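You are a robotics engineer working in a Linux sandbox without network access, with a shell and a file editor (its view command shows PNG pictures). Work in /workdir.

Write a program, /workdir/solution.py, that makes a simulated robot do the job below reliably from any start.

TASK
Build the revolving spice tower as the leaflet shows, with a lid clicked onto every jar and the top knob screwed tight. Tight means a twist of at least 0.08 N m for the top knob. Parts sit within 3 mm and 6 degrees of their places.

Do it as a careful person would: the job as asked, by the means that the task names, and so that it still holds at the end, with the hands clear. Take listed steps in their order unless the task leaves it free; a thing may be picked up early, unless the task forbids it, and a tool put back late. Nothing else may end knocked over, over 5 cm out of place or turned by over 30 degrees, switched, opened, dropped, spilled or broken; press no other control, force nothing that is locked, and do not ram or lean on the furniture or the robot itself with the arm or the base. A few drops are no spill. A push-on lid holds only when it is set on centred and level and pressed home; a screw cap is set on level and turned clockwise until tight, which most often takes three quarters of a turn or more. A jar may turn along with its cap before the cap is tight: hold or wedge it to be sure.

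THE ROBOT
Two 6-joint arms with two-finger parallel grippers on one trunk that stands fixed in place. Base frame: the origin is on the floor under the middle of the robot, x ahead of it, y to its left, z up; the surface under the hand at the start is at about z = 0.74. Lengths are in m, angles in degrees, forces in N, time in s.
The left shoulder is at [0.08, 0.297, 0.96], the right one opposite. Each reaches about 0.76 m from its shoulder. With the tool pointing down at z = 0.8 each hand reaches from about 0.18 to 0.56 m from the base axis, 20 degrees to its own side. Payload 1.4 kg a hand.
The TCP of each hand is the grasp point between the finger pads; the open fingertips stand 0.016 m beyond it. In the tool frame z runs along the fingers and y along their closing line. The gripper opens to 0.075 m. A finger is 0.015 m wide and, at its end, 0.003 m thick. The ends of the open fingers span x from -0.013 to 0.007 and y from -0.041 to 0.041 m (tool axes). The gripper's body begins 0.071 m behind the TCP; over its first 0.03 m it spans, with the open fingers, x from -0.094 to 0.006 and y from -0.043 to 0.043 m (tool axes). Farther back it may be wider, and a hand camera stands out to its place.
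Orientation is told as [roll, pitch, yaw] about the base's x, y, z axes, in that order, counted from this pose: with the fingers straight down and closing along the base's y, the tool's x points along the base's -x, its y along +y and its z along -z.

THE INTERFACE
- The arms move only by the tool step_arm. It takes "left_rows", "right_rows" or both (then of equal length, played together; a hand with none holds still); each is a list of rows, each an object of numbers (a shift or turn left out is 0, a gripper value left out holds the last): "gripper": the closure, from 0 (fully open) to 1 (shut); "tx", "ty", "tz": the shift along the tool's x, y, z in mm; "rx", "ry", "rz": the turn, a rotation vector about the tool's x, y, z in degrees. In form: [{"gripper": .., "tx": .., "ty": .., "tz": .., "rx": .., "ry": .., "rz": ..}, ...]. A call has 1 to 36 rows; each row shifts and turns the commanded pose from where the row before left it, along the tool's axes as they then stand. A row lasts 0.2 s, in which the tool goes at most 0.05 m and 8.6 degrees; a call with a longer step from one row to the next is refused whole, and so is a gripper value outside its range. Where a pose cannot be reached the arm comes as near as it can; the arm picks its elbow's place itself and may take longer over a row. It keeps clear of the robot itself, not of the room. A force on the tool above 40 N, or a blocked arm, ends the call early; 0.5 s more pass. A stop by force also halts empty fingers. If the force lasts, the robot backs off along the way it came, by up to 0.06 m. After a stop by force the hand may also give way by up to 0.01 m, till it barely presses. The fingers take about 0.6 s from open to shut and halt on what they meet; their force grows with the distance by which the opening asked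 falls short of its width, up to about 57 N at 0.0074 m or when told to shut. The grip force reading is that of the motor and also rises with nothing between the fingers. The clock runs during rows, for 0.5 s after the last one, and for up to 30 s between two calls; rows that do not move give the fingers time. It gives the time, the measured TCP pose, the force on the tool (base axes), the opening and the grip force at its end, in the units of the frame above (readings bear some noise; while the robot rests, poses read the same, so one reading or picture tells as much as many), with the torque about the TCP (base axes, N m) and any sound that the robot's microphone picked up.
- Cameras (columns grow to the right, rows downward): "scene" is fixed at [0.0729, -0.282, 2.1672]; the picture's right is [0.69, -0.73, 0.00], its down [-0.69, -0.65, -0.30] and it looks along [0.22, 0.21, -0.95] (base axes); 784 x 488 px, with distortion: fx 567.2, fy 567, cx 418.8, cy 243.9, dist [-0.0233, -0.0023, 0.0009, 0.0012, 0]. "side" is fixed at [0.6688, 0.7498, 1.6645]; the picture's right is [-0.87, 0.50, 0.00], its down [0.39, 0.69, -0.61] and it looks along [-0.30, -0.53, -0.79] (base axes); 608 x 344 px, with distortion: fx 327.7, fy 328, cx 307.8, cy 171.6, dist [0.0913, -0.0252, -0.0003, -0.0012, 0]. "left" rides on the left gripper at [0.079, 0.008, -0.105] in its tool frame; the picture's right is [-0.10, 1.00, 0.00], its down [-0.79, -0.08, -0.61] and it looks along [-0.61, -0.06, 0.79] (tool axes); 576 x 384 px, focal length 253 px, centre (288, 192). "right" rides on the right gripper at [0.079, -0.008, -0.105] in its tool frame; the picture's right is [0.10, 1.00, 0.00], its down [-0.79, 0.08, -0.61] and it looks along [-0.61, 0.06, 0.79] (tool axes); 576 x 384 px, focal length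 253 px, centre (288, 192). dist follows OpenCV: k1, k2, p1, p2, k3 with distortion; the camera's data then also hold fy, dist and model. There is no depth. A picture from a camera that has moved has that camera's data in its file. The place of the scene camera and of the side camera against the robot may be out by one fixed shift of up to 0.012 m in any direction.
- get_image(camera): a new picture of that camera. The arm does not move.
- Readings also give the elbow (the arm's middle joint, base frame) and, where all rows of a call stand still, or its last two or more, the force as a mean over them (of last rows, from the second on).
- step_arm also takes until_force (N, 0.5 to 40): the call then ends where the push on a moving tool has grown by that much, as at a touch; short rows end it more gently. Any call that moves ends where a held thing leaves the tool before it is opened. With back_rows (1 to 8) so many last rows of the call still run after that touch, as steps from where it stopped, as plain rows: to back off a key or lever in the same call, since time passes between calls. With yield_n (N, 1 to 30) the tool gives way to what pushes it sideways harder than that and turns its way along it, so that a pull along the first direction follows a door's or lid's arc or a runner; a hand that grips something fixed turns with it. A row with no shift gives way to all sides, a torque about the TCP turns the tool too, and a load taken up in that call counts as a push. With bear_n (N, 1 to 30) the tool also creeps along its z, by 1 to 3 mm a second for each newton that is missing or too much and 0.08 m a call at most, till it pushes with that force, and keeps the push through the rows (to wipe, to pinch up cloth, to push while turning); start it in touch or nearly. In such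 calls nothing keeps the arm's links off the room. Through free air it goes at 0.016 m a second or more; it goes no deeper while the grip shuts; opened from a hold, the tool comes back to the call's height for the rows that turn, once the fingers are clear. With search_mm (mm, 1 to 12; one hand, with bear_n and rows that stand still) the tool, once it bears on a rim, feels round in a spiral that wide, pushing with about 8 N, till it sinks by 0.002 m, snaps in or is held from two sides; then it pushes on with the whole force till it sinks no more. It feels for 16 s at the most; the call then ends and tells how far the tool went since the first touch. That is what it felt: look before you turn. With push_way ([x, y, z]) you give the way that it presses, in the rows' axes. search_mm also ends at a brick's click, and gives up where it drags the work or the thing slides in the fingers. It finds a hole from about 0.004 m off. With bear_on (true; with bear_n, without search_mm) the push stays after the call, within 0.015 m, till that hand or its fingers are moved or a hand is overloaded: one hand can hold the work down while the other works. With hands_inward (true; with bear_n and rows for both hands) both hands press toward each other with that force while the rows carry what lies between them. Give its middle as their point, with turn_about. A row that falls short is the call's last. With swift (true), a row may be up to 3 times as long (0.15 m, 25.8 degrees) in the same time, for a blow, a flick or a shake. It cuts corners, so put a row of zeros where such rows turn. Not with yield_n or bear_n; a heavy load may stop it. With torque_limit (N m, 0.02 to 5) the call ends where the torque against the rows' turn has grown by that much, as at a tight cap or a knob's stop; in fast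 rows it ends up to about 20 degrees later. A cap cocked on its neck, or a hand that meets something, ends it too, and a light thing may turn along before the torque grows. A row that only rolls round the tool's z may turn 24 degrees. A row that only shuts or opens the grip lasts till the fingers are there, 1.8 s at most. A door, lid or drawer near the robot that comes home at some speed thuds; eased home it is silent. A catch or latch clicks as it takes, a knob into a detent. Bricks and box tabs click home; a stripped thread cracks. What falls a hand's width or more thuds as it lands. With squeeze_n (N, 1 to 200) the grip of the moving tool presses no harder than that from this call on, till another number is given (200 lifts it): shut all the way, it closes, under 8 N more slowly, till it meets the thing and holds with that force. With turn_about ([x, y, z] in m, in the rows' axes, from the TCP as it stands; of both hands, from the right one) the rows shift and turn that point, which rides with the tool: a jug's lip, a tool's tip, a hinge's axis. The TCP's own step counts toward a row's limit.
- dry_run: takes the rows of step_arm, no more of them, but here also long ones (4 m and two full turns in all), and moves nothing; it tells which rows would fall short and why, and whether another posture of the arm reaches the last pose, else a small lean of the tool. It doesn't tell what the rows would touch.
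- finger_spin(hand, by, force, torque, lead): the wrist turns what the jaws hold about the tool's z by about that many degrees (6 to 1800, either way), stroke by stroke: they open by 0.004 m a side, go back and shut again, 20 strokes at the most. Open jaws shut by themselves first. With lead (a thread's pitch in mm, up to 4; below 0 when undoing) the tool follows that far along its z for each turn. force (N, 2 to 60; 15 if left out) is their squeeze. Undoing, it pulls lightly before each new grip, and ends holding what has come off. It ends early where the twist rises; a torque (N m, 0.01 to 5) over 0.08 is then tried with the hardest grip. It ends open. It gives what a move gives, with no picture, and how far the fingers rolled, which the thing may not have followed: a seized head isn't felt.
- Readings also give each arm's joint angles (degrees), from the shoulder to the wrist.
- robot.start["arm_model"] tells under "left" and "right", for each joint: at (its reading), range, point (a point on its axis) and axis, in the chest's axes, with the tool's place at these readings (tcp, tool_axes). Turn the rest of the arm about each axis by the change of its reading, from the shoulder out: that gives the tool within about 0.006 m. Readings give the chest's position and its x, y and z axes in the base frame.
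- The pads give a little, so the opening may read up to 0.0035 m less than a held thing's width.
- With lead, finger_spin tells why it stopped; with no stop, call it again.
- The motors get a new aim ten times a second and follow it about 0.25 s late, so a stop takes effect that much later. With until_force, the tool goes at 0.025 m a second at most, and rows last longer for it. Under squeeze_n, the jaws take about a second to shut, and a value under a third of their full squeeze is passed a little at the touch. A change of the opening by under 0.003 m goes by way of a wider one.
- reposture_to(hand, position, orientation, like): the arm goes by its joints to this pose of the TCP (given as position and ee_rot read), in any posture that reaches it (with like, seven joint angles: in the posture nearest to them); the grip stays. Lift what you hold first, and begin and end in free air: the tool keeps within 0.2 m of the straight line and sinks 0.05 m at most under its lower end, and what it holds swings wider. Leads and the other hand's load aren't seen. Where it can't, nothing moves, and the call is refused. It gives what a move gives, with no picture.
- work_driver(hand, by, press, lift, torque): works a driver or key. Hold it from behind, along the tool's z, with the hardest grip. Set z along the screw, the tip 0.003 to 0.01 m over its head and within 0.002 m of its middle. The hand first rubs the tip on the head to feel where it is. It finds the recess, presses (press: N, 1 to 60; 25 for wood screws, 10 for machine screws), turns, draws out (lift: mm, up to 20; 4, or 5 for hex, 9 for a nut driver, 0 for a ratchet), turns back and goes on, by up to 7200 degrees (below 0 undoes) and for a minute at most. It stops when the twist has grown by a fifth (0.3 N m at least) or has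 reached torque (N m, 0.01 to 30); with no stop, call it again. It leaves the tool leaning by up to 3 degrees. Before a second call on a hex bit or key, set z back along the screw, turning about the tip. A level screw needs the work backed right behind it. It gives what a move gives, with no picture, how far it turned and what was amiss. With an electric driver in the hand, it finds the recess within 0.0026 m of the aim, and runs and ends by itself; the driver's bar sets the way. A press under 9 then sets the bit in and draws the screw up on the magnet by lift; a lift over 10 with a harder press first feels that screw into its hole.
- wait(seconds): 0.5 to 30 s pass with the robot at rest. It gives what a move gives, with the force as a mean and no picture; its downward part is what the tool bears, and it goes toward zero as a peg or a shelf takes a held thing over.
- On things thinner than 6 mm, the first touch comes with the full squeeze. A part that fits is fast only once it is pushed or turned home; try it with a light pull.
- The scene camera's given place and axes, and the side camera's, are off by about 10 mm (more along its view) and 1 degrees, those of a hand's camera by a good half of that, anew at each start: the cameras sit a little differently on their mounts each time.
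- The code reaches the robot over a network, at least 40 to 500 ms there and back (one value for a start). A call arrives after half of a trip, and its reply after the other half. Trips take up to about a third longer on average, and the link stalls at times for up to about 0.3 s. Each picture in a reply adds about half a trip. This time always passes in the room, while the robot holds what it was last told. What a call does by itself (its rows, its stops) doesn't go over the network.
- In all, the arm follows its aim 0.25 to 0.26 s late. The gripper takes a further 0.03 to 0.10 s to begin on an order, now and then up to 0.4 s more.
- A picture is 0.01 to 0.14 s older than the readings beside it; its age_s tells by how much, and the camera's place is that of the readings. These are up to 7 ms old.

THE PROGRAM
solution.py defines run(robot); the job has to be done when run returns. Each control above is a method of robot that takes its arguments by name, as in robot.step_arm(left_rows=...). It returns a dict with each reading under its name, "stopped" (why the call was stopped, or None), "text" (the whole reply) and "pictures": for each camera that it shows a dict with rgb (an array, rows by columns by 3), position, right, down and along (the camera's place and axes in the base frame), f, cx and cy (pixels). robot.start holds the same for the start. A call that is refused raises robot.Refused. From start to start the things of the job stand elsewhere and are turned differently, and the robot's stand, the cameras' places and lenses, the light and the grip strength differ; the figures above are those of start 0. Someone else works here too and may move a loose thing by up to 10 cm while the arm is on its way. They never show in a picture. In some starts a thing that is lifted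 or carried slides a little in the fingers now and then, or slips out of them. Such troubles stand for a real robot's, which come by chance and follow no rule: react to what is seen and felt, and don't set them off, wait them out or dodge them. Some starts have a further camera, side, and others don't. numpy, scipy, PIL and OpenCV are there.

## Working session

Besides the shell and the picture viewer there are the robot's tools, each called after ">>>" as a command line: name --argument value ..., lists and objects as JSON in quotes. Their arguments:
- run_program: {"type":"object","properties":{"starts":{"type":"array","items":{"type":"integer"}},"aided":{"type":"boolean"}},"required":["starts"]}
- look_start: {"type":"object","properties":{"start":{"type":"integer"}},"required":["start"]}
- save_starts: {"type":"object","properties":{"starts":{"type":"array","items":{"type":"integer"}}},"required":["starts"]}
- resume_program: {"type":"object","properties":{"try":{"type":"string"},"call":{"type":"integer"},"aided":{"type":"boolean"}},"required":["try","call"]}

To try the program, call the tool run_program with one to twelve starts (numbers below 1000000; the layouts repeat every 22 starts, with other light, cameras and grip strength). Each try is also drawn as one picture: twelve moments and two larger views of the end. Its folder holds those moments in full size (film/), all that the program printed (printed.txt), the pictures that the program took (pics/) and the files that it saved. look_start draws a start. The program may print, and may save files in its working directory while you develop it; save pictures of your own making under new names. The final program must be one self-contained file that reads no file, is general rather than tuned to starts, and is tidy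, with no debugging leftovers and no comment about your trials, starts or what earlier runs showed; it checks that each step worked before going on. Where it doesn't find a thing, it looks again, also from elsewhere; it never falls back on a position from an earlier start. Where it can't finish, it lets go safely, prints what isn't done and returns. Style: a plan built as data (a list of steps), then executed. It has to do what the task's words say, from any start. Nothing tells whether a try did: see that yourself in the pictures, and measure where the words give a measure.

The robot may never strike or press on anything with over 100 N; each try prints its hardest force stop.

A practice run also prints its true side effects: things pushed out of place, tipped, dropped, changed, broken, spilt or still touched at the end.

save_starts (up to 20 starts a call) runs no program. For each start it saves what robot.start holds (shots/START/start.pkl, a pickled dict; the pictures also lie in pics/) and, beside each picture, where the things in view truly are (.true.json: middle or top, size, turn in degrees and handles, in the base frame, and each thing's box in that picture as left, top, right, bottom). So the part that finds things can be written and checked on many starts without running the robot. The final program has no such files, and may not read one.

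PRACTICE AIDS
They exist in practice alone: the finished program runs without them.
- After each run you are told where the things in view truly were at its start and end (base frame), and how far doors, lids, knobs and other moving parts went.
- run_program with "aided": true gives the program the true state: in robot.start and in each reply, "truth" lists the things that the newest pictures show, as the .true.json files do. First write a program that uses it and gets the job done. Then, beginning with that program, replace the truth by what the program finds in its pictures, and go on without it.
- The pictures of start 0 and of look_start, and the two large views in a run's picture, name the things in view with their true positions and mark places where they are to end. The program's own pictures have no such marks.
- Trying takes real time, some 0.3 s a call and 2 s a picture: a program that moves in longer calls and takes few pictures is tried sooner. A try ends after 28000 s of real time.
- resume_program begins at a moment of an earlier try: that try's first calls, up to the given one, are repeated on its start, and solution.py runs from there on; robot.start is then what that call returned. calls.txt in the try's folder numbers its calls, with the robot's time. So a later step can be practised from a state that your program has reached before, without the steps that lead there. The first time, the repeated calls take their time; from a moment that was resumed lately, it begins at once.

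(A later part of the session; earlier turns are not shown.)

```bash
cd /workdir && cat src/kin.py src/shapes.py src/tower.py
```

```text
import collections
import copy
import functools
import itertools
import math

import cv2
import numpy as np
from scipy.sparse.csgraph import dijkstra
from scipy.spatial.transform import Rotation

# ---------------------------------------------------------------- geometry

UP = np.array([0.0, 0.0, 1.0])
SIDE = {"left": 1.0, "right": -1.0}
UPPER_ARM, FOREARM, FOREARM_KINK = 0.264, math.hypot(0.245, 0.06), math.atan2(0.06, 0.245)
SHOULDER_OUT, WRIST_LINK, HAND_LENGTH, HAND_OFFSET = 0.02, 0.0741, 0.1662, 0.044
JOINT_LOW = np.radians([-148, -88, 16, -88, 2, -118])
JOINT_HIGH = np.radians([173, 118, 175, 88, 178, 118])


def unit(v):
    v = np.asarray(v, float)
    return v / (np.sqrt((v * v).sum(-1, keepdims=True)) + 1e-12)


def grid(*axes):
    """All combinations of the values on the axes, one to a row."""
    return np.stack(np.meshgrid(*axes, indexing="ij"), -1).reshape(-1, len(axes))


def rot(vector):
    return cv2.Rodrigues(np.asarray(vector, float))[0]


def rotvec(matrix):
    return Rotation.from_matrix(matrix).as_rotvec()


def rot_x(a):
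    c, s = math.cos(a), math.sin(a)
    return np.array([[1, 0, 0], [0, c, -s], [0, s, c]])


def rot_y(a):
    c, s = math.cos(a), math.sin(a)
    return np.array([[c, 0, s], [0, 1, 0], [-s, 0, c]])


def rot_z(a):
    c, s = math.cos(a), math.sin(a)
    return np.array([[c, -s, 0], [s, c, 0], [0, 0, 1]])


def pose(rotation=None, position=(0, 0, 0)):
    out = np.eye(4)
    if rotation is not None:
        out[:3, :3] = rotation
    out[:3, 3] = position
    return out


def inverse(T):
    return pose(T[:3, :3].T, -T[:3, :3].T @ T[:3, 3])


def apply(T, points):
    return np.asarray(points) @ T[:3, :3].T + T[:3, 3]


def shifted(T, shift):
    return pose(T[:3, :3], T[:3, 3] + shift)


def nudged(T, twist):
    """T shifted, and turned about its own origin, along the base axes."""
    return pose(rot(twist[3:]) @ T[:3, :3], T[:3, 3] + twist[:3])


def turned(T, point, turn):
    """T turned by a rotation vector about a point."""
    return shifted(pose(rot(turn)) @ shifted(T, -point), point)


def wrapped(angle):
    return (angle + math.pi) % (2 * math.pi) - math.pi


def difference(A, B):
    """The twist that nudges B onto A."""
    return np.r_[A[:3, 3] - B[:3, 3], rotvec(A[:3, :3] @ B[:3, :3].T)]


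def tool_pose(position, heading, lean):
    """Fingers closing on a level line, leaning forward from straight down."""
    return pose(rot_z(heading) @ rot_y(math.pi - lean), position)


def shoulder(hand):
    return np.array([0.06, 0.3 * SIDE[hand], 0.96])


def bearing(hand, position):
    d = np.asarray(position)[:2] - shoulder(hand)[:2]
    return math.atan2(d[1], d[0])


def chain(hand, q):
    """The tool pose, and a point and the axis of every joint."""
    s = SIDE[hand]
    R1 = rot_z(-s * q[0])
    p1 = shoulder(hand)
    p2 = p1 + SHOULDER_OUT * R1[:, 0]
    a = q[1] + q[2] - FOREARM_KINK
    p3 = p2 + UPPER_ARM * (math.sin(q[1]) * R1[:, 0] + math.cos(q[1]) * UP)
    p4 = p3 + FOREARM * (math.sin(a) * R1[:, 0] + math.cos(a) * UP)
    R4 = R1 @ rot_y(q[1] + q[2] + q[3])
    p5 = p4 + WRIST_LINK * R4[:, 2]
    R5 = R4 @ rot_x(-s * (q[4] - math.pi / 2))
    R6 = R5 @ rot_z(-s * q[5])
    tool = pose(R6, p5 + HAND_LENGTH * R6[:, 2] + HAND_OFFSET * R6[:, 0])
    axes = [-s * UP, R1[:, 1], R1[:, 1], R1[:, 1], -s * R4[:, 0], -s * R5[:, 2]]
    return tool, np.array([p1, p2, p3, p4, p5, p5]), np.array(axes)


def jacobian(hand, q):
    tool, points, axes = chain(hand, q)
    return np.vstack([np.cross(axes, tool[:3, 3] - points).T, axes.T])


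def joint_angles(hand, T):
    """The joint angles for a tool pose, or for an array of them, whatever the joints' ranges."""
    s = SIDE[hand]
    x_axis, y_axis, z_axis, position = np.moveaxis(T[..., :3, :], (-1, -2), (0, 1))
    x, y, z = position - HAND_LENGTH * z_axis - HAND_OFFSET * x_axis
    x, y, z = (value - origin for value, origin in zip((x, y, z), shoulder(hand)))
    azimuth = np.arctan2(y, x)
    cos, sin = np.cos(azimuth), np.sin(azimuth)
    x_aside, y_aside, z_aside = (cos * axis[1] - sin * axis[0] for axis in (x_axis, y_axis, z_axis))
    pitch = np.arctan2(cos * z_axis[0] + sin * z_axis[1], z_axis[2]) % (2 * np.pi)
    out, up = np.hypot(x, y) - SHOULDER_OUT - WRIST_LINK * np.sin(pitch), z - WRIST_LINK * np.cos(pitch)
    cos_elbow = (out * out + up * up - UPPER_ARM ** 2 - FOREARM ** 2) / (2 * UPPER_ARM * FOREARM)
    elbow = np.arccos(np.clip(cos_elbow, -1, 1)) - (cos_elbow > 1)
    lift = np.arctan2(out, up) - np.arctan2(FOREARM * np.sin(elbow), UPPER_ARM + FOREARM * cos_elbow)
    elbow = elbow + FOREARM_KINK
    return np.stack([-s * azimuth, lift, elbow, pitch - lift - elbow, np.pi / 2 + s * np.arcsin(np.clip(z_aside, -1, 1)),
                     -s * np.arctan2(x_aside, y_aside)], -1)


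def spare(q):
    """How far each joint is from the nearer end of its range."""
    return np.minimum(q - JOINT_LOW, JOINT_HIGH - q)


def solve_joints(hand, T, margin=0.0):
    """Joint angles for a tool pose, or None where it is out of reach."""
    q = joint_angles(hand, T)
    return q if spare(q).min() > margin else None


def read_pose(reply, hand):
    turn = Rotation.from_euler("xyz", reply[hand + "_ee_rot"], degrees=True).as_matrix()
    return pose(turn @ rot_y(math.pi), reply[hand + "_position"])


def read_joints(reply, hand):
    """The motors' angles, made finer than their rounding by the tool reading."""
    q = np.radians(np.delete(reply[hand + "_joint angles"], 2))
    weight = np.array([1 / 0.00015] * 3 + [1 / 0.0015] * 3)
    J = jacobian(hand, q) * weight[:, None]
    miss = difference(read_pose(reply, hand), chain(hand, q)[0]) * weight
    return q + np.linalg.solve(J.T @ J + np.eye(6) / 0.0007 ** 2, J.T @ miss)

# ---------------------------------------------------------------- the parts

TABLE_Z, MAT_Z = 0.74, 0.749
MM = 0.001
GREY = np.array([1, 1, 1], np.float32) / 3
TINTS = {"brown": (0.5, -0.8, -0.2), "cream": (0.3, 0.4, 0.3), "glass": (0.2, 0.3, 0.5),
         "red": (0.7, -0.7, 0), "yellow": (0.2, 0.6, -0.7), "mat": (-0.7, 0, 0.7)}


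class Shape:
    """A kind of part as upright tubes (x, y, outer radius, inner radius, bottom, top), given in mm.

    tint is the mix of red, green and blue in which it stands out; it has its colour up to the height
    painted. glints are the rings (radius, height) that shine on a clear part.
    """

    def __init__(self, name, colour, count, tubes, glints=(), painted=1000):
        self.name, self.colour, self.count = name, colour, count
        self.tint = np.array(TINTS[colour], np.float32)
        self.tubes, self.glints, self.painted = np.array(tubes) * MM, np.array(glints) * MM, painted * MM
        self.radius = self.tubes[:, 2].max()
        self.height = self.tubes[:, 5].max()
        self.base, self.crown = self.tubes[0, 2], self.tubes[self.tubes[:, 5].argmax(), 2]
        self.pockets = self.tubes[np.abs(self.tubes[:, :2]).sum(1) > 0]


def pockets(at, outer, inner, bottom, top):
    return [(at * x, at * y, outer, inner, bottom, top) for x, y in ((1, 0), (0, 1), (-1, 0), (0, -1))]


FOOT = Shape("foot", "brown", 1, [(0, 0, 70, 0, 4.3, 8), (0, 0, 5.5, 0, 18, 168), (0, 0, 3, 0, 168, 178)], painted=9)
LARGE_CAROUSEL = Shape("large carousel", "brown", 1,
                       [(0, 0, 73, 0, 0.6, 3.7), (0, 0, 12, 5.8, 3.7, 30)] + pockets(46, 25.7, 22.7, 3.8, 15))
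SMALL_CAROUSEL = Shape("small carousel", "cream", 1,
                       [(0, 0, 65, 0, 2, 3.7), (0, 0, 12, 5.9, 3.7, 62)] + pockets(42, 21.7, 18.7, 3.7, 15), painted=0)
LARGE_JAR = Shape("large jar", "glass", 4, [(0, 0, 22, 0, 1.3, 46.5), (0, 0, 20, 18.2, 46.5, 55)],
                  glints=[(19.1, 55), (20.8, 46.6)], painted=0)
SMALL_JAR = Shape("small jar", "glass", 4, [(0, 0, 18, 0, 1.3, 37.5), (0, 0, 16, 14.2, 37.5, 46)],
                  glints=[(15.1, 46), (16.8, 37.6)], painted=0)
LARGE_LID = Shape("red lid", "red", 4, [(0, 0, 23, 0, 1.1, 12.5)])
SMALL_LID = Shape("yellow lid", "yellow", 4, [(0, 0, 19, 0, 1.1, 12.5)])
SPACER = Shape("spacer tube", "cream", 1, [(0, 0, 11, 6.2, 1.3, 55)], painted=0)
KNOB = Shape("top knob", "brown", 1, [(0, 0, 10, 0, 0, 14), (0, 0, 16, 0, 14, 25.6)], painted=0)
SHAPES = [FOOT, LARGE_CAROUSEL, SMALL_CAROUSEL, LARGE_LID, SMALL_LID, KNOB, SPACER, LARGE_JAR, SMALL_JAR]


class Part:
    """A part and its best known pose; the origin is the middle of its underside.

    Once it is built in, seat is its pose on the tower's foot.
    """

    def __init__(self, shape, T):
        self.shape, self.T = shape, T
        self.seat = None

    @property
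    def place(self):
        return self.T[:3, 3]

    @property
    def axis(self):
        return self.T[:3, 2]

    @property
    def middle(self):
        return self.place + self.axis * self.shape.height / 2

    def edges(self, view):
        return outline(self.shape, self.T, view) + (self.shape.tint,)

    def in_sight(self, view):
        ring = self.middle + self.shape.radius * np.array([(1, 0, 0), (-1, 0, 0), (0, 1, 0), (0, -1, 0)])
        return view.shows(view.project(np.vstack([ring, self.place, self.middle]))).any()

# ---------------------------------------------------------------- the tower

POCKET_FLOOR, POCKET_DEPTH, LID_DEPTH = 0.004, 0.011, 0.0105
ROD_SHOULDER, ROD_TOP = 0.168, 0.178
ROD_SEATS = {LARGE_CAROUSEL: 0.018, SPACER: 0.048, SMALL_CAROUSEL: 0.103, KNOB: ROD_SHOULDER}
JARS = {LARGE_LID: LARGE_JAR, SMALL_LID: SMALL_JAR}


class Tower:
    """What is built so far, taken as one body that turns with its top carousel."""

    def __init__(self, bench):
        self.bench = bench

    def built(self, *shapes):
        return [part for part in self.bench.parts if part.seat is not None and (not shapes or part.shape in shapes)]

    @property
    def foot(self):
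        return self.built(FOOT)[0]

    @property
    def tier(self):
        return max(self.built(FOOT, LARGE_CAROUSEL, SMALL_CAROUSEL), key=lambda part: part.seat[2, 3])

    @property
    def riders(self):
        """The jars and lids of the top carousel."""
        floor = self.tier.seat[2, 3]
        return [part for part in self.built(*JARS, *JARS.values()) if part.seat[2, 3] > floor]

    def stand(self, T):
        for part in self.built():
            part.T = T @ part.seat

    def add(self, part, seat):
        """Books a part as built in; a carousel keeps the turn that it has."""
        spin = upright(inverse(self.foot.T) @ part.T)[:3, :3] if len(part.shape.pockets) else seat[:3, :3]
        part.seat = pose(spin, seat[:3, 3])
        self.stand(self.foot.T)

    def free_seats(self, shape):
        """The poses on the foot where such a part is still wanted; off the rod, x points to the rod."""
        if shape in ROD_SEATS:
            return [pose(None, UP * ROD_SEATS[shape])]
        if shape in JARS:
            seats = [shifted(jar.seat, UP * (jar.shape.height - LID_DEPTH)) for jar in self.built(JARS[shape])]
        else:
            seats = [self.tier.seat @ pose(rot_z(math.atan2(-y, -x)), (x, y, POCKET_FLOOR))
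                     for x, y in self.tier.shape.pockets[:, :2]]
        return [seat for seat in seats if all(np.abs(seat - part.seat)[:3, 3].max() > 0.01 for part in self.built(shape))]

    def angle(self, place, arm):
        """The angle about the rod from where an arm's shoulder is to a place."""
        x, y, _ = place - self.foot.place
        return wrapped(math.atan2(-y, -x) - bearing(arm.hand, self.foot.place))

    def nearest_seat(self, shape, arm):
        """The free seat that faces an arm most, and the turn of the carousel that it still needs, if any."""
        turn, seat = min(((-self.angle(apply(self.foot.T, seat[:3, 3]), arm), seat) for seat in self.free_seats(shape)),
                         key=lambda option: abs(option[0]))
        return seat, turn if self.riders and shape not in ROD_SEATS and abs(turn) > math.radians(20) else 0.0

    def likeness(self, view):
        parts = [self.tier, *self.riders]
        weights = [math.sqrt(len(open_edges(view, part, self.bench.parts)[0]) + 1) for part in parts]
        return np.average([match(part, [view], self.bench.parts)[0] for part in parts], weights=weights)

    def see(self, view):
        """Corrects the tower's place and turn by a view, and tells how plainly it shows."""
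        foot, before = self.foot, self.foot.T
        level = pose(upright(foot.T)[:3, :3], (*self.tier.place[:2], self.bench.site.ground(foot.place)))
        if self.tier is foot:
            slide_to_match(foot, [view], self.bench.parts, level_shifts(0.01, MM))
        else:
            def likeness_at(T):
                self.stand(T)
                return self.likeness(view)

            self.stand(max((level @ pose(rot_z(turn)) for turn in np.radians(np.arange(-20, 21, 4))), key=likeness_at))
        fit_pose(foot, [view], self.bench.parts, (0.003, 0.003, 0.001, 0.004, 0.004, FIRM if self.tier is foot else 0.1),
                 (7, 5, 4, 3, 2.5), self.tier.T, [part for part in (self.tier, *self.riders) if part is not foot])
        self.stand(foot.T)
        score = self.likeness(view)
        DEBUG("tower", score, (difference(foot.T, before) * [1e3, 1e3, 1e3, 57.3, 57.3, 57.3]).round(1))
        return score

    def sweeps(self, arm, turn):
        """Ways for the shut fingertips to push the carousel round by a jar: tool poses, from above to above."""
        way, middle = math.copysign(1, turn), self.foot.place
        facing = bearing(arm.hand, middle)
        for jar in (part for part in self.riders if part.shape not in JARS):
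            out = np.linalg.norm(jar.seat[:2, 3])
            tip, apart = out + 0.009, jar.shape.radius + 0.006
            touching = math.acos((tip ** 2 + out ** 2 - apart ** 2) / (2 * tip * out))
            angles = self.angle(jar.place, arm) + np.linspace(-way * math.pi / 4, turn - way * touching, 6 + int(abs(turn) / 0.12))
            height = jar.place[2] + jar.shape.height - 0.02 - middle[2]
            for lean, share in grid(np.radians(np.arange(25, 56, 5)), (0.4, 0.6, 0.8)):
                if np.abs(angles).max() * (1 - share) < 0.65:
                    poses = [tool_pose(middle + rot_z(facing + angle) @ (-tip, 0, height), facing + share * angle, lean)
                             @ pose(None, (0, 0, -0.016)) for angle in angles]
                    yield np.array([shifted(poses[0], UP * 0.05), *poses, shifted(poses[-2], UP * 0.05)])

    def revolve(self, turn):
        """Pushes the top carousel round by this angle, or by as much of it as one sweep can."""
        bench = self.bench
        for limit in np.radians([110, 60, 35]):
            swing = float(np.clip(turn, -limit, limit))
            options = [(strain(arm, poses).max() + 0.6 * (arm is not bench.out), arm, poses)
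                       for arm in bench.arms.values() for poses in self.sweeps(arm, swing)]
            for cost, arm, poses in sorted((o for o in options if np.isfinite(o[0])), key=lambda option: option[0]):
                balls, path = hand_balls(arm.hand, 0), [arm.joints(T) for T in poses]
                if (min(bench.space().clearance(arm, q, balls) for q in path[:2]) > 0.004
                        and min(bench.space(*self.riders).clearance(arm, q, balls) for q in path) > 0.008):
                    DEBUG("revolve", arm.hand, math.degrees(swing), cost)
                    bench.go(arm, path[0])
                    arm.fingers(0)
                    arm.glide(poses[1])
                    arm.follow(path[2:-1] + path[-3:-2])
                    self.stand(self.foot.T @ pose(rot_z(swing)))
                    arm.glide(poses[-1])
                    arm.fingers(FULL_GAP)
                    self.see(view := bench.look(arm))
                    SNAP(view, [self.tier, *self.riders], "revolved")
                    return
        raise Trouble("no arm can turn the carousel")
```

```bash
cd /workdir && cat src/grasps.py src/bench.py src/handling.py
```

```text
# ---------------------------------------------------------------- choosing grasps

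FINGER_END = MM * np.array([(6, 0, 16), (-5, 0, 16), (-9, 0, 12)])
HAND_CORNERS = MM * np.array([(79, 0, -105, 19), (-94, 43, -64, 0), (-94, -43, -64, 0), (6, 43, -64, 0), (6, -43, -64, 0)])
SPIN_ANGLES = np.radians(np.arange(-180, 180, 7.5))
SPINS = np.array([pose(rot_z(angle)) for angle in SPIN_ANGLES])

# Where the pads may go on each part: how far off its axis, the height of the fingers' lowest point (below zero:
# counted from the top, with the part upside down) and the width, all in mm, and what speaks against it.
GRIPS = {
    LARGE_CAROUSEL: [(46, 5.5, 51.4, 0), (0, 17, 24, 1)],
    SMALL_CAROUSEL: [(0, 34, 24, 0), (0, 45, 24, 0.5)],
    LARGE_JAR: [(0, 22, 44, 0), (0, 33, 44, 0.5), (7, 45, 40, 4), (0, -22, 44, 0)],
    SMALL_JAR: [(0, 18, 36, 0), (0, 26, 36, 0.5), (6, 37, 32, 4), (0, -16, 36, 0)],
    LARGE_LID: [(0, 2.2, 46, 0), (6, 4.5, 46, 4), (0, -2.2, 46, 0)],
    SMALL_LID: [(0, 2.2, 38, 0), (6, 4.5, 38, 4), (0, -2.2, 38, 0)],
    SPACER: [(0, 35, 22, 0), (0, 42, 22, 0.5), (0, 18, 22, 0)],
    KNOB: [(0, 11, 32, 0), (0, -2.2, 32, 0)],
}


class Grasp:
    """A way to hold a part: T is the tool's pose in the part's frame, with the fingers heading along x."""

    def __init__(self, T, width, cost=0.0):
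        self.T, self.width, self.cost = pose(level_axes(T).T) @ T, width, cost


@functools.cache
def grasps(shape):
    found, part = [], Part(shape, np.eye(4))
    for (off, lowest, width, cost), lean in itertools.product(GRIPS[shape], np.radians(np.arange(-88, 89, 4))):
        R = tool_pose((0, 0, 0), 0, lean)[:3, :3]
        T = pose(R, (-off * MM - (R @ PAD)[0], 0, abs(lowest) * MM - (FINGER_END @ R[2]).min()))
        if lowest < 0:
            T = pose(rot_y(math.pi), UP * shape.height) @ T
        balls = moved_balls(T, hand_balls("left", (width + 10) * MM))
        if (distance_to(part, balls[:, :3]) - balls[:, 3]).min() > 0.001:
            found.append(Grasp(T, width * MM, cost + abs(lean) / 2))
    return found


def strain(arm, poses):
    """How awkward tool poses are: a swung or rolled wrist, a straight elbow, joints near their ends, mishaps."""
    values = arm.calibration.values
    q = joint_angles(arm.hand, inverse(arm.calibration.seat(values)) @ poses)
    left = np.minimum(spare(q), spare(q - values[:6]))
    cost = ((q[..., 4] - math.pi / 2) ** 2 + 0.3 * q[..., 5] ** 2 + ramp(q[..., 2], 1.3, 0.4) ** 2
            + 2 * (ramp(left, 0.35, 0) ** 2).sum(-1))
    for T in arm.mishaps:
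        cost = cost + 2 * np.exp(-(((poses - T)[..., :3, :] / (0.3, 0.3, 0.3, 0.04)) ** 2).sum((-1, -2)))
    lowest = poses[..., 2, 3] + (poses[..., 2, :3] @ HAND_CORNERS[:, :3].T - HAND_CORNERS[:, 3]).min(-1)
    return np.where((left.min(-1) > JOINT_MARGIN) & (lowest > TABLE_Z), cost, np.inf)


class Reach:
    """How an arm gets to a part's place: the tool's pose T there, the pose above it, the fingers' opening."""

    def __init__(self, stop, grasp, spin, gap):
        self.arm, self.grasp, self.gap = stop.arm, grasp, gap
        self.place = stop.place @ spin
        self.T, *_, self.above = stop.tool_poses(spin, grasp.T)


class Stop:
    """A pose in which a part is taken up or put down, and how easily an arm gets there.

    costs has a row for each grasp and a column for each spin of it about the part's axis. way lists the
    part's poses from there on out, each as a rise and a change in the part's own frame.
    """

    def __init__(self, arm, space, place, options, way, extra=0.0):
        self.arm, self.space, self.place, self.grasps, self.way, self.gaps = arm, space, place, options, way, {}
        poses = self.tool_poses(SPINS, np.array([grasp.T for grasp in options])[:, None])
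        askew = np.abs(poses[0, ..., 2, 1])
        self.costs = strain(arm, poses).max(0) + np.where(askew < 0.5, 12 * askew ** 2, np.inf) + extra

    def tool_poses(self, spin, grasp):
        return np.array([shifted(self.place, UP * rise) @ spin @ change @ grasp for rise, change in self.way])

    def room(self, poses, gap):
        balls, room = hand_balls(self.arm.hand, gap), 0.012
        for start, end in zip(poses, poses[1:]):
            twist = difference(end, start)
            for share in np.linspace(0, 1, 2 + int(np.linalg.norm(twist[:3]) / 0.025)):
                q = self.arm.calibration.joints(nudged(start, share * twist))
                if q is None or self.space.headroom(body := self.space.body(self.arm, q, balls)) < 0.0005:
                    return 0
                if (room := min(self.space.room(body, room), room_from_chest(self.arm.hand, q, balls))) < 0.0018:
                    return 0
        return room

    def confirm(self, row):
        """Checks a grasp's easiest spins for room till one stays the easiest; tells if nothing changed."""
        before, grasp, costs = len(self.gaps), self.grasps[row], self.costs[row]
        while np.isfinite(costs.min()) and (row, column := costs.argmin()) not in self.gaps:
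            poses, choices = self.tool_poses(SPINS[column], grasp.T), [(np.inf, 0)]
            for play, cost in ((0.01, 0.4), (0.018, 0)):
                gap = min(grasp.width + play, FULL_GAP)
                if not (room := self.room(poses, gap)):
                    break
                choices.append((cost + 2 * ramp(room, 0.012, 0) ** 2, gap))
            cost, self.gaps[row, column] = min(choices)
            costs[column] += cost
        return len(self.gaps) == before

    def reach(self, row=0):
        self.confirm(row)
        column = self.costs[row].argmin()
        if np.isinf(self.costs[row, column]):
            return None
        return Reach(self, self.grasps[row], SPINS[column], self.gaps[row, column])


def straight_up(shape):
    return [(0, np.eye(4)), (0.03 + shape.height / 2, np.eye(4))]


def cheapest_carries(stops):
    """The cost and the (take, put) reaches that bring a part from the first place to the last, or None.

    stops has a row for each place and a column for each arm; the part may rest at the places between.
    """
    options = stops[0][0].grasps
    fees = np.tile([1.2 + grasp.cost / 2 for grasp in options], len(stops[0]))
    while True:
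        links = np.array([np.concatenate([stop.costs.min(1) for stop in row]) for row in stops]) + fees
        graph = np.zeros((sum(links.shape),) * 2)
        graph[:len(stops), len(stops):] = np.where(np.isinf(links), 0, links)
        costs, onward = dijkstra(graph, directed=False, indices=len(stops) - 1, return_predecessors=True)
        if np.isinf(costs[0]):
            return None
        visits, place = [], 0
        while (hold := onward[place]) >= 0:
            arm, row = divmod(hold - len(stops), len(options))
            visits += [(stops[place][arm], row), (stops[place := onward[hold]][arm], row)]
        if all([stop.confirm(row) for stop, row in visits]):
            reaches = [stop.reach(row) for stop, row in visits]
            return costs[0], list(zip(reaches[::2], reaches[1::2]))


def viewpoint(arm, space, target, turn=0.0, height=0.23):
    """Joint angles from which the hand's camera looks down at a place as steeply as it can, or None."""
    balls = hand_balls(arm.hand, FULL_GAP)
    for lean in np.radians(np.arange(-5, 61, 5)):
        for share in (1, 0.5, 0):
            T = tool_pose((0, 0, target[2] + height), bearing(arm.hand, target) + share * turn, lean)
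            camera = T @ arm.calibration.mount
            ray = camera[:3, :3] @ (0, -0.4, 1)
            T = shifted(T, target - camera[:3, 3] - ray * (target[2] - camera[2, 3]) / ray[2])
            q = arm.calibration.joints(T, 2 * JOINT_MARGIN)
            if q is not None and space.clearance(arm, q, balls) > 0.025:
                return q
    return None

# ---------------------------------------------------------------- the bench and what lies on it

# Places to look at: ahead of the mat's middle, to the arm's own side, and the turn of the view in degrees.
SURVEY = ((-0.18, 0.46, 20), (0.02, 0.48, -20), (0.2, 0.38, 10), (0.12, 0.18, -20),
          (-0.02, 0.25, 25), (-0.19, 0.27, -20), (-0.19, 0.06, 15), (0.02, 0.0, 0))
TOWER_ROOM = Shape("room for the tower", "brown", 0, [(0, 0, 130, 0, 0, 180)])
FAINT = 0.36


class Bench:
    """The two arms, and what they know of the things before them."""

    def __init__(self, robot):
        self.link = Link(robot)
        self.arms = {hand: Arm(self.link, hand) for hand in SIDE}
        self.parts, self.traces = [], []
        self.site = self.overhead = self.out = None

    def space(self, *without):
        return Space(self.site, [part for part in self.parts if part not in without])

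    def loose(self, shape=None):
        held = [arm.held for arm in self.arms.values()]
        return [part for part in self.parts if part.seat is None and part not in held and shape in (None, part.shape)]

    def missing(self):
        return [shape for shape in SHAPES for _ in range(shape.count - sum(p.shape is shape for p in self.parts))]

    def forget(self, part):
        """Gives a part up as lost, and notes where to look for it first."""
        DEBUG("FORGET", part.shape.name, part.place)
        self.parts.remove(part)
        self.traces.append(part.place)

    @staticmethod
    def rest(arm):
        side = SIDE[arm.hand]
        return solve_joints(arm.hand, tool_pose((0.12, 0.56 * side, 1.0), math.radians(75) * side, math.radians(10)))

    def go(self, arm, q, space=None):
        """Takes an arm, with what it holds, to these joint angles; the other one makes way first."""
        if self.out not in (None, arm):
            self.park()
        self.out = arm
        balls = hand_balls(arm.hand, arm.gap)
        if arm.held:
            balls = np.vstack([balls, moved_balls(arm.hold, part_balls(arm.held.shape))])
        arm.travel((space or self.space(arm.held)).route(arm, q, balls))

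    def park(self, space=None):
        if self.out:
            self.go(self.out, self.rest(self.out), space)
            self.out.synchronise()
            self.out = None

    def look(self, arm):
        view = arm.look()
        arm.calibration.cover_hand(view, arm.gap)
        if arm.held:
            arm.held.T = arm.T @ arm.hold
        return view

    def look_down(self):
        picture = self.link.picture("scene")
        view = View("scene", picture, wood_gains([np.float32(picture["rgb"])]))
        view.T = (self.overhead or view).T
        return view

    def tour(self, arm, space, sights):
        """The hand's views of these places, each given with the turn from which it is seen."""
        views = []
        for place, turn in sights:
            if (q := viewpoint(arm, space, place, math.radians(turn) * SIDE[arm.hand])) is not None:
                self.go(arm, q, space)
                views.append(arm.look())
        return views

    @staticmethod
    def round_trip(arm, mat):
        return [(apply(mat.T, (ahead, aside * SIDE[arm.hand], 0)), turn) for ahead, aside, turn in SURVEY]

    def survey(self):
        """Looks the bench over from both hands, calibrates the arms on what they see and finds the parts."""
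        for arm in self.arms.values():
            arm.follow(np.linspace(arm.q, self.rest(arm), 20)[1:])
            arm.synchronise(0.02)
        overhead = self.look_down()
        mat = find_mat(overhead)
        if mat is None:
            raise Trouble("the mat is not to be seen")
        space, views = Space(Site(overhead, mat), [Part(TOWER_ROOM, mat.T)]), [overhead]
        for arm in self.arms.values():
            own = self.tour(arm, space, self.round_trip(arm, mat))
            self.park(space)
            arm.gains = wood_gains([view.image for view in own])
            arm.calibration.fit_mount(own)
            for view in own:
                view.image *= arm.gains
                view.T = arm.calibration.tool(view.q, view.drive) @ arm.calibration.mount
                arm.calibration.cover_hand(view, FULL_GAP)
            views += own
        survey = Survey(views, {hand: arm.calibration for hand, arm in self.arms.items()}, mat)
        survey.begin(overhead)
        self.site, self.overhead = Site(overhead, mat), overhead
        for view in views:
            self.site.cover_leaflet(view)
        self.parts = find_parts(self.site, views, self.missing())
        S = survey.polish({part: self.site.slack(part) for part in self.parts}, (4, 3, 2.5))
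        DEBUG("survey", len(views), len(self.parts), np.median(np.abs(np.concatenate([s.misses()[0] for s in S]))))

    def search(self):
        """Looks again for the missing parts: about where they were last seen or, failing that, all over."""
        views, traces, self.traces = [], self.traces, []
        for arm in sorted(self.arms.values(), key=lambda arm: arm is not self.out):
            sights = [(np.r_[place[:2] + shift, MAT_Z], turn) for place in traces if place[1] * SIDE[arm.hand] > 0
                      for shift, turn in (((0.03, 0), 30), ((-0.07, 0), 0), ((0.03, 0), -30))]
            if sights or not traces:
                arm.fingers(FULL_GAP)
                for view in self.tour(arm, self.space(), sights or self.round_trip(arm, self.site.mat)):
                    arm.calibration.cover_hand(view, FULL_GAP)
                    views.append(view)
        self.park()
        views.append(self.look_down())
        for view in views:
            self.site.cover_leaflet(view)
        KEEP(self, views)
        for part in self.loose():
            near = [view for view in best_views(views, part.middle) if np.linalg.norm(view.eye - part.middle) < 0.45]
            if len(near) > 1 and match(part, near, self.parts, level_shifts(0.003, MM)).max() < FAINT:
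                DEBUG("not confirmed", part.shape.name, part.place)
                self.parts.remove(part)
        found = find_parts(self.site, views, self.missing(), self.parts)
        self.parts += found
        DEBUG("search", len(views), [(p.shape.name, p.place.round(3).tolist(), p.axis.round(2).tolist()) for p in found], [s.name for s in self.missing()])

    def see_loose(self, view, part):
        """Corrects a part's pose by a close view, or gives the part up where the view does not show it."""
        spin = 0.05 if len(part.shape.pockets) or abs(part.axis[2]) < 0.7 else FIRM
        slack, expected = (0.003, 0.003, 0.0005, FIRM, FIRM, spin), part.T
        slide_to_match(part, [view], self.parts, level_shifts(0.006, MM))
        score = fit_pose(part, [view], self.parts, slack)
        DEBUG("hover", part.shape.name, score, difference(part.T, expected)[:3] * 1e3)
        if score < 0.6: SNAP(view, [part], "hover")
        if score < FAINT:
            part.T = expected
            self.forget(part)
            raise Trouble(f"the {part.shape.name} is no longer where it was")

    def see_held(self, arm):
        """Measures how the held part sits in the fingers; it may have slid or swung between them."""
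        view, part = self.look(arm), arm.held
        pads, others = arm.T @ pose(None, PAD), self.space(part).parts
        guesses = [Part(part.shape, turned(part.T, pads[:3, 3], pads[:3, 1] * swing))
                   for swing in np.radians(np.arange(-18, 19, 3))]
        line = np.arange(-12, 13) * MM
        scores = [slide_to_match(guess, [view], others, grid(line, [0], line) @ pads[:3, :3].T) for guess in guesses]
        guesses = [Part(part.shape, part.T), guesses[np.argmax(scores)]]
        kept, slid = (fit_pose(guess, [view], others, (0.002, 0.0005, 0.002, 0.01, 0.1, 0.01), (5, 3, 2.5), pads)
                      for guess in guesses)
        d = [difference(g.T, part.T).reshape(2, 3) @ level_axes(pads) * [[1e3], [57.3]] for g in guesses]
        part.T = guesses[int(slid > kept + 0.06)].T
        DEBUG("held", kept, d[0].ravel().round(1), *([slid, d[1].ravel().round(1)] if slid > kept + .03 else []))
        if slid > kept + .06: SNAP(view, [part], "slid")
        arm.hold = inverse(arm.T) @ part.T
        return view

    def free_spots(self, part, count):
        """Level places, well apart, where there is most room to put a part down."""
        mat, space = self.site.mat, self.space(part)
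        spots = apply(mat.T, grid(np.arange(-0.27, 0.13, 0.02), np.arange(-0.5, 0.51, 0.02), [0]))
        spots[:, 2] = self.site.ground(spots)
        size = max(part.shape.radius, part.shape.height / 2)
        spots = spots[(np.abs(mat.depth(spots)) > size + 0.02) & (self.site.inside_table(spots) > size + 0.05)]
        room = np.min([np.linalg.norm((spots - middle)[:, :2], axis=1) - min(extent, 0.08)
                       for middle, extent in zip(space.middles, space.sizes)], 0) - size
        liking = np.minimum(room, 0.07) + 0.01 * (spots[:, 2] == MAT_Z) - 0.03 * np.hypot(spots[:, 0] - 0.4, spots[:, 1] / 2)
        chosen = []
        for spot in spots[room > 0.012][np.argsort(-liking[room > 0.012])]:
            if len(chosen) < count and all(np.linalg.norm(spot - other) > 0.07 for other in chosen):
                chosen.append(spot)
        return chosen

# ---------------------------------------------------------------- taking parts up and putting them down

WEIGHTS = {LARGE_CAROUSEL: 0.9, SMALL_CAROUSEL: 0.8, LARGE_JAR: 0.4, SMALL_JAR: 0.3}


def pick(bench, part, reach):
    """Takes a part up, after a look that it is still there."""
    arm, expected = reach.arm, part.T
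    bench.go(arm, arm.joints(reach.above))
    arm.fingers(reach.gap)
    bench.see_loose(bench.look(arm), part)
    T = part.T @ inverse(expected) @ reach.T
    arm.descend(T, (0.003, 0.002))
    arm.hold = inverse(arm.T) @ part.T
    arm.hold[1, 3] = (inverse(T) @ part.T)[1, 3]
    arm.fingers(0)
    arm.held, arm.width = part, reach.grasp.width
    DEBUG("grip", arm.gap * 1e3, arm.width * 1e3)
    if not holds(arm):
        arm.fingers(reach.gap)
        arm.glide(reach.above)
        lose(bench, arm)
        raise Trouble(f"the fingers missed the {part.shape.name}")
    arm.lag.carry(WEIGHTS.get(part.shape, 0.1))
    arm.glide(reach.above)


def holds(arm):
    return -0.0055 < arm.gap - arm.width < 0.004


def lose(bench, arm):
    bench.forget(arm.held)
    arm.held = None
    arm.lag.carry(0)


def let_go(reach):
    """Opens the fingers without a jerk and draws them off upward."""
    arm = reach.arm
    arm.lag.carry(0)
    arm.bear()
    arm.held.T, arm.held = arm.T @ arm.hold, None
    arm.fingers(reach.gap)
    arm.glide(shifted(arm.T, (reach.above - reach.T)[:3, 3]), 0.01)


def present_grasp(arm):
    return [Grasp(inverse(arm.hold), arm.width)]


def put_down(bench, reach):
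    """Rests the held part on the bench."""
    arm, part = reach.arm, reach.arm.held
    bench.go(arm, arm.joints(reach.above))
    bench.see_held(arm)
    T = reach.place @ present_grasp(arm)[0].T
    arm.descend(shifted(T, UP * 0.004), (0.005, 0.004))
    arm.feel(arm.T, shifted(T, -UP * 0.0015), 0.002)
    let_go(reach)
    shift = (part.middle - Part(part.shape, reach.place).middle) * (1, 1, 0)
    spin = upright(inverse(reach.place) @ part.T)[:3, :3]
    part.T = shifted(reach.place @ pose(spin), shift)
    bench.see_loose(bench.look(arm), part)


def resting_poses(bench, part, lying):
    """Poses in which a part may wait on the bench: standing and, if asked, on its side."""
    spots, shape = bench.free_spots(part, 14), part.shape
    poses = [pose(None, spot) for spot in spots]
    if lying:
        turns = [rot_z(angle) @ rot_y(math.pi / 2) for angle in np.radians(np.arange(0, 360, 30))]
        poses += [pose(R, spot + UP * shape.radius - R[:, 2] * shape.height / 2) for spot in spots[:8] for R in turns]
    return poses


def put_aside(bench, arm):
    """Rests the held part wherever that is easiest."""
    part = arm.held
    for lying in (False, True):
        stops = [Stop(arm, bench.space(part), place, present_grasp(arm), straight_up(part.shape))
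                 for place in resting_poses(bench, part, lying)]
        for stop in sorted(stops, key=lambda stop: stop.costs.min()):
            if reach := stop.reach():
                return put_down(bench, reach)
    raise Trouble(f"there is no place to put the {part.shape.name} down")


def berth(tower, arm, part, way, options, may_turn):
    """The seat on the tower that is next for a part, as the carousel will stand by then, and the stop there."""
    seat, turn = tower.nearest_seat(part.shape, arm)
    foot = tower.foot.T @ pose(rot_z(turn * may_turn))
    space = Space(tower.bench.site, [other for other in tower.bench.loose() if other is not part]
                  + [Part(other.shape, foot @ other.seat) for other in tower.built()])
    return seat, Stop(arm, space, foot @ seat, options, way, 0 if part.shape in ROD_SEATS else 3 * SPIN_ANGLES ** 2)


def plan_carries(tower, part, way, with_rests):
    bench, options = tower.bench, grasps(part.shape)
    space, up = bench.space(part), straight_up(part.shape)
    by_pocket = np.array([abs(grasp.T[0, 3]) > 0.03 for grasp in options])
    off_pocket = np.where(np.outer(by_pocket, np.abs(np.sin(2 * SPIN_ANGLES)) > 0.01), np.inf, 0)
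    places = resting_poses(bench, part, part.axis[2] < 0.7) if with_rests else []
    stops = [[Stop(arm, space, part.T, options, up, off_pocket),
              *(Stop(arm, space, place, options, up, 1.0 - place[2, 2]) for place in places),
              berth(tower, arm, part, way, options, True)[1]] for arm in bench.arms.values()]
    return cheapest_carries(list(zip(*stops)))


def fetch(tower, shape, way):
    """Gets a part into a hand that can build it in, putting it down in between where one grasp will not do."""
    bench = tower.bench
    for _ in range(12):
        if not bench.loose(shape):
            bench.search()
        if not bench.loose(shape):
            raise Trouble(f"a {shape.name} is not to be seen")
        for with_rests in (False, True):
            plans = [(*plan, part) for part in bench.loose(shape) if (plan := plan_carries(tower, part, way, with_rests))]
            if plans and min(plan[0] for plan in plans) < 7:
                break
        if not plans:
            draw_near(bench, bench.loose(shape))
            continue
        cost, carries, part = min(plans, key=lambda plan: plan[0] + 0.5 * (plan[1][0][0].arm is not bench.out))
        DEBUG("plan", shape.name, part.place, part.axis, cost, [(a.arm.hand, LEAN(a.grasp.T), LEAN(a.T), LEAN(b.T)) for a, b in carries])
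        take, put = carries[0]
        if len(carries) > 1:
            pick(bench, part, take)
            put_down(bench, put)
        elif turn := tower.nearest_seat(shape, take.arm)[1]:
            tower.revolve(turn)
        else:
            pick(bench, part, take)
            return take.arm
    raise Trouble(f"no {shape.name} can be brought into a hand")


def draw_near(bench, parts):
    raise Trouble(f"a {parts[0].shape.name} is out of reach")
```

```bash
cd /workdir; cat dev/dbg.py dev/main.py dev/mk.sh dev/lg.sh dev/sn.py dev/ed.py dev/fake.py
```

```text
import pickle, os, time, traceback
from PIL import Image
np.set_printoptions(precision=2, suppress=True, linewidth=200)
_B = []
def DEBUG(*a):
    with open('log.txt', 'a') as f: print('%.0f' % _B[0].link.reply['t'] if _B else '', *[round(float(x),3) if isinstance(x,(float,np.floating)) else x for x in a], file=f)
def SAVE(bench, name, **more):
    st = dict(arms={h: dict(values=a.calibration.values, mount=a.calibration.mount, gains=a.gains, aim=a.aim, way=a.way, lag=a.lag.__dict__, command=a.command, width=a.width, hold=a.hold, held=bench.parts.index(a.held) if a.held else None) for h, a in bench.arms.items()},
              parts=[(p.shape.name, {k:v for k,v in p.__dict__.items() if k!='shape'}) for p in bench.parts], mat=bench.site.mat.T, site={k: v for k, v in bench.site.__dict__.items() if k != 'mat'},
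              out=bench.out.hand if bench.out else None, overhead=bench.overhead.T, t=bench.link.reply['t'], q=[a.q for a in bench.arms.values()], n=bench.link.robot.n, traces=bench.traces, **more)
    pickle.dump(st, open(name + '.pkl', 'wb')); DEBUG('=== saved', name, 'call', bench.link.robot.n)
def LOAD(bench, st):
    bench.site = Site.__new__(Site); bench.site.__dict__.update(st['site']); bench.site.mat = Mat(st['mat'])
    bench.parts = []; bench.traces = st.get('traces', [])
    for n, d in st['parts']:
        p = Part([s for s in SHAPES if s.name == n][0], None); p.__dict__.update(d); bench.parts.append(p)
    for h, d in st['arms'].items():
        a = bench.arms[h]; a.calibration.values, a.calibration.mount = d['values'], d['mount']
        a.gains, a.aim, a.way, a.hold, a.width = d['gains'], d['aim'], d['way'], d['hold'], d.get('width'); a.held = None if d['held'] is None else bench.parts[d['held']]
        a.lag.__dict__.update(d.get('lag', {})); a.command = d.get('command', chain(h, a.aim)[0])
    bench.out = bench.arms.get(st['out']); bench.overhead = View.__new__(View); bench.overhead.T = st['overhead']
def KEEP(bench, views):
    SAVE(bench, 'search%04.0f' % bench.link.reply['t'], views=[{**v.__dict__, 'image': v.image.astype(np.float16), 'free': v.free > .5} for v in views])
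def LAG(arm, before):
    with open('lag.pkl', 'ab') as f: pickle.dump((arm.hand, before, arm.q, arm.aim, arm.way, arm.held.shape.name if arm.held else None, arm.lag.values.copy()), f)
def LEAN(T):
    z = T[:3, 2] @ level_axes(T); return round(math.degrees(math.atan2(z[0], -z[2])))
class Counter:
    def __init__(self, robot): self.r = robot; self.n = 0; self.start = robot.start; self.Refused = robot.Refused; self.truth=None
    def __getattr__(self, k):
        def f(**kw):
            self.n += 1; r = getattr(self.r, k)(**kw); self.truth = r.get('truth', self.truth)
            extra = {k: v for k, v in r.items() if k not in self.known and not k.startswith(('left', 'right', 'chest'))}
            if extra: DEBUG('EXTRA', extra)
            if k!='get_image' and not r['text'].startswith('t:'): DEBUG('TEXT', r['text'].split('\nt:')[0][:200])
            return r
        return f
    known = {'taken', 'stopped', 'text', 't', 'truth', 'pictures'}
def TRUTH(bench, *names, near=None):
    bench.link.picture('scene')
    for t in bench.link.robot.truth or []:
        if any(n in t['name'] for n in names) and (near is None or np.linalg.norm(np.array(t['centre'][:2]) - near[:2]) < .1): DEBUG('  truth', t['name'], t['centre'], t['yaw'], t['tilt'], t['foot_top_z'])
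def SNAP(view, parts, name):
    o = cv2.resize(view.image.clip(0, 255).astype(np.uint8), None, fx=2, fy=2, interpolation=cv2.INTER_CUBIC)
    for p in parts:
        for w in view.project(apply(p.T, outline(p.shape, p.T, view, 4)[0])):
            w = np.clip(w * 2 + .5, -9999, 9999); cv2.circle(o, (int(w[0] * 16), int(w[1] * 16)), 12, (0, 255, 0), -1, cv2.LINE_AA, 4)
    Image.fromarray(o).save('s%04.0f_%s.jpg' % (_B[0].link.reply['t'], name.replace(' ', '_')), quality=88)

def run(robot):
    import glob
    b=Bench(Counter(robot));_B.append(b);tower=Tower(b)
    try:
        if robot.start['t']>1:
            for f in sorted(glob.glob('/workdir/runs/*/*.pkl'),reverse=True):
                if 'lag' in f or 'search' in f: continue
                st=pickle.load(open(f,'rb'))
                if 'q' in st and abs(st['t']-robot.start['t'])<40 and np.abs(np.array(st['q'])-[a.q for a in b.arms.values()]).max()<.004: break
            else: raise ValueError('no state')
            LOAD(b,st);b.link.robot.n=st['n'];DEBUG('resumed',f,st['t'])
        else: b.survey()
        if np.linalg.norm([p for p in b.parts if p.shape is FOOT][0].place[:2]-(.44,.04))<.03: del PLAN[1:-1]
        (proceed if tower.built(FOOT) else work)(tower)
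    except BaseException: DEBUG(traceback.format_exc())
cd /workdir; cat src/{kin,shapes,vision,calibration,survey,finder,arm,space,grasps,bench,tower,handling,job}.py dev/dbg.py dev/main.py "$@" > solution.py
# usage: lg.sh run [grep -E pattern]
sed -E 's/\[ +/[/g;s/ +\]/]/g;s/ +/ /g;s/, /,/g;s/-0\.0\b/0/g;s/\.0\b//g;s/([0-9])\. /\1 /g;s/([0-9])\.\]/\1]/g' /workdir/runs/$1/log.txt | grep -E "${2:-.}"
import sys;sys.path.insert(0,'/workdir/dev')
from util import *
# usage: sn.py run cols scale x0 y0 x1 y1 pattern...
run=sys.argv[1];cols=int(sys.argv[2]);sc=float(sys.argv[3]);x0,y0,x1,y1=map(int,sys.argv[4:8])
fs=[f for p in sys.argv[8:] for f in sorted(glob.glob(f'/workdir/runs/{run}/{p}'))]
montage([cv2.resize(np.array(Image.open(f).convert('RGB'))[y0:y1,x0:x1],None,fx=sc,fy=sc,interpolation=cv2.INTER_AREA if sc<1 else cv2.INTER_CUBIC) for f in fs],cols,labels=['/'.join(f.split('/')[3:])[4:] for f in fs])
def sub(f,*pairs):
    f=f if '/' in f else '/workdir/src/'+f+'.py';s=open(f).read()
    for a,b in pairs:
        assert s.count(a)==1,(f,s.count(a),a); s=s.replace(a,b)
    open(f,'w').write(s)
def span(f,a,b,new):
    f=f if '/' in f else '/workdir/src/'+f+'.py';s=open(f).read();assert s.count(a)==1,(f,s.count(a),a);i=s.index(a);j=s.index(b,i+1) if b else len(s)
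    open(f,'w').write(s[:i]+new+s[j:])
# runs solution.py offline against a perfect kinematic robot with recorded pictures: catches slips of the pen
import sys,pickle,os;sys.path[:0]=['/workdir/dev'];os.makedirs('/tmp/fk',exist_ok=True);os.chdir('/tmp/fk');open('log.txt','w')
exec(compile(open('/workdir/solution.py').read(),'/workdir/solution.py','exec'))
class Fake:
    class Refused(Exception): pass
    def __init__(s):
        s.d=pickle.load(open('/workdir/runs/005_start22/data.pkl','rb'));s.start=s.d['start'];s.T={h:read_pose(s.start,h) for h in SIDE};s.g={h:.075 for h in SIDE};s.t=0;s.k=0
    def rep(s):
        r=dict(t=s.t,stopped=None,text='t:')
        for h,T in s.T.items():
            r[h+'_position']=T[:3,3];r[h+'_ee_rot']=Rotation.from_matrix(T[:3,:3]@rot_y(math.pi)).as_euler('xyz',degrees=True);r[h+'_joint angles']=np.insert(np.degrees(solve_joints(h,T,-1)),2,0)
            r[h+'_finger_gap']=s.g[h];r[h+'_finger_force']=0;r[h+'_force']=[0,0,0];r[h+'_moment']=[0,0,0]
        return r
    def step_arm(s,left_rows=(),right_rows=(),**k):
        for h,rows in(('left',left_rows),('right',right_rows)):
            for w in rows:
                v=np.array([w.get(k,0) for k in('tx','ty','tz','rx','ry','rz')],float);assert np.linalg.norm(v[:3])<=50 and np.linalg.norm(v[3:])<=8.6,v
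                s.T[h]=s.T[h]@pose(rot(np.radians(v[3:])),v[:3]/1e3);s.t+=.2
                if 'gripper' in w:s.g[h]=.075*(1-w['gripper'])
        s.t+=.8;return s.rep()
    def reposture_to(s,hand,position,orientation,like):
        s.T[hand]=read_pose({hand+'_position':position,hand+'_ee_rot':orientation},hand);return s.rep()
    def get_image(s,camera):
        S=[x for x in s.d['shots'] if x['cam']==camera and x['tag']!='grip'];s.k+=1;return dict(pictures={camera:S[s.k%len(S)]['pic']})
if __name__=='__main__':
    def survey(b):
        import glob
        LOAD(b,pickle.load(open((glob.glob(f'/workdir/runs/{sys.argv[1]}/survey.pkl')+[f'/workdir/runs/{sys.argv[1]}/{(sys.argv[2:] or ["p01"])[0]}.pkl'])[0],'rb')))
        for a in b.arms.values(): b.link.robot.r.T[a.hand]=a.command
        b.link.reply=b.link.robot.r.rep()
    Bench.survey=survey;sight=lambda *a:None;match=lambda p,v,o,s=np.zeros((1,3)):.8-np.abs(s).sum(1)
    Lag.at=lambda s,q,w:np.zeros(6);holds=lambda a:True;SNAP=lambda *a:0;Link.heard=lambda *a:True;Tower.see=lambda s,v:.8
    Arm.gap=property(lambda a:a.width if a.held else a.link.reply[a.hand+'_finger_gap'])
    hk=Fitting.hook;Fitting.hook=lambda s,*a:(hk(s,*a),0.0)[1]
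    t0=time.time();run(Fake());print(open('log.txt').read(),'real',time.time()-t0)
```

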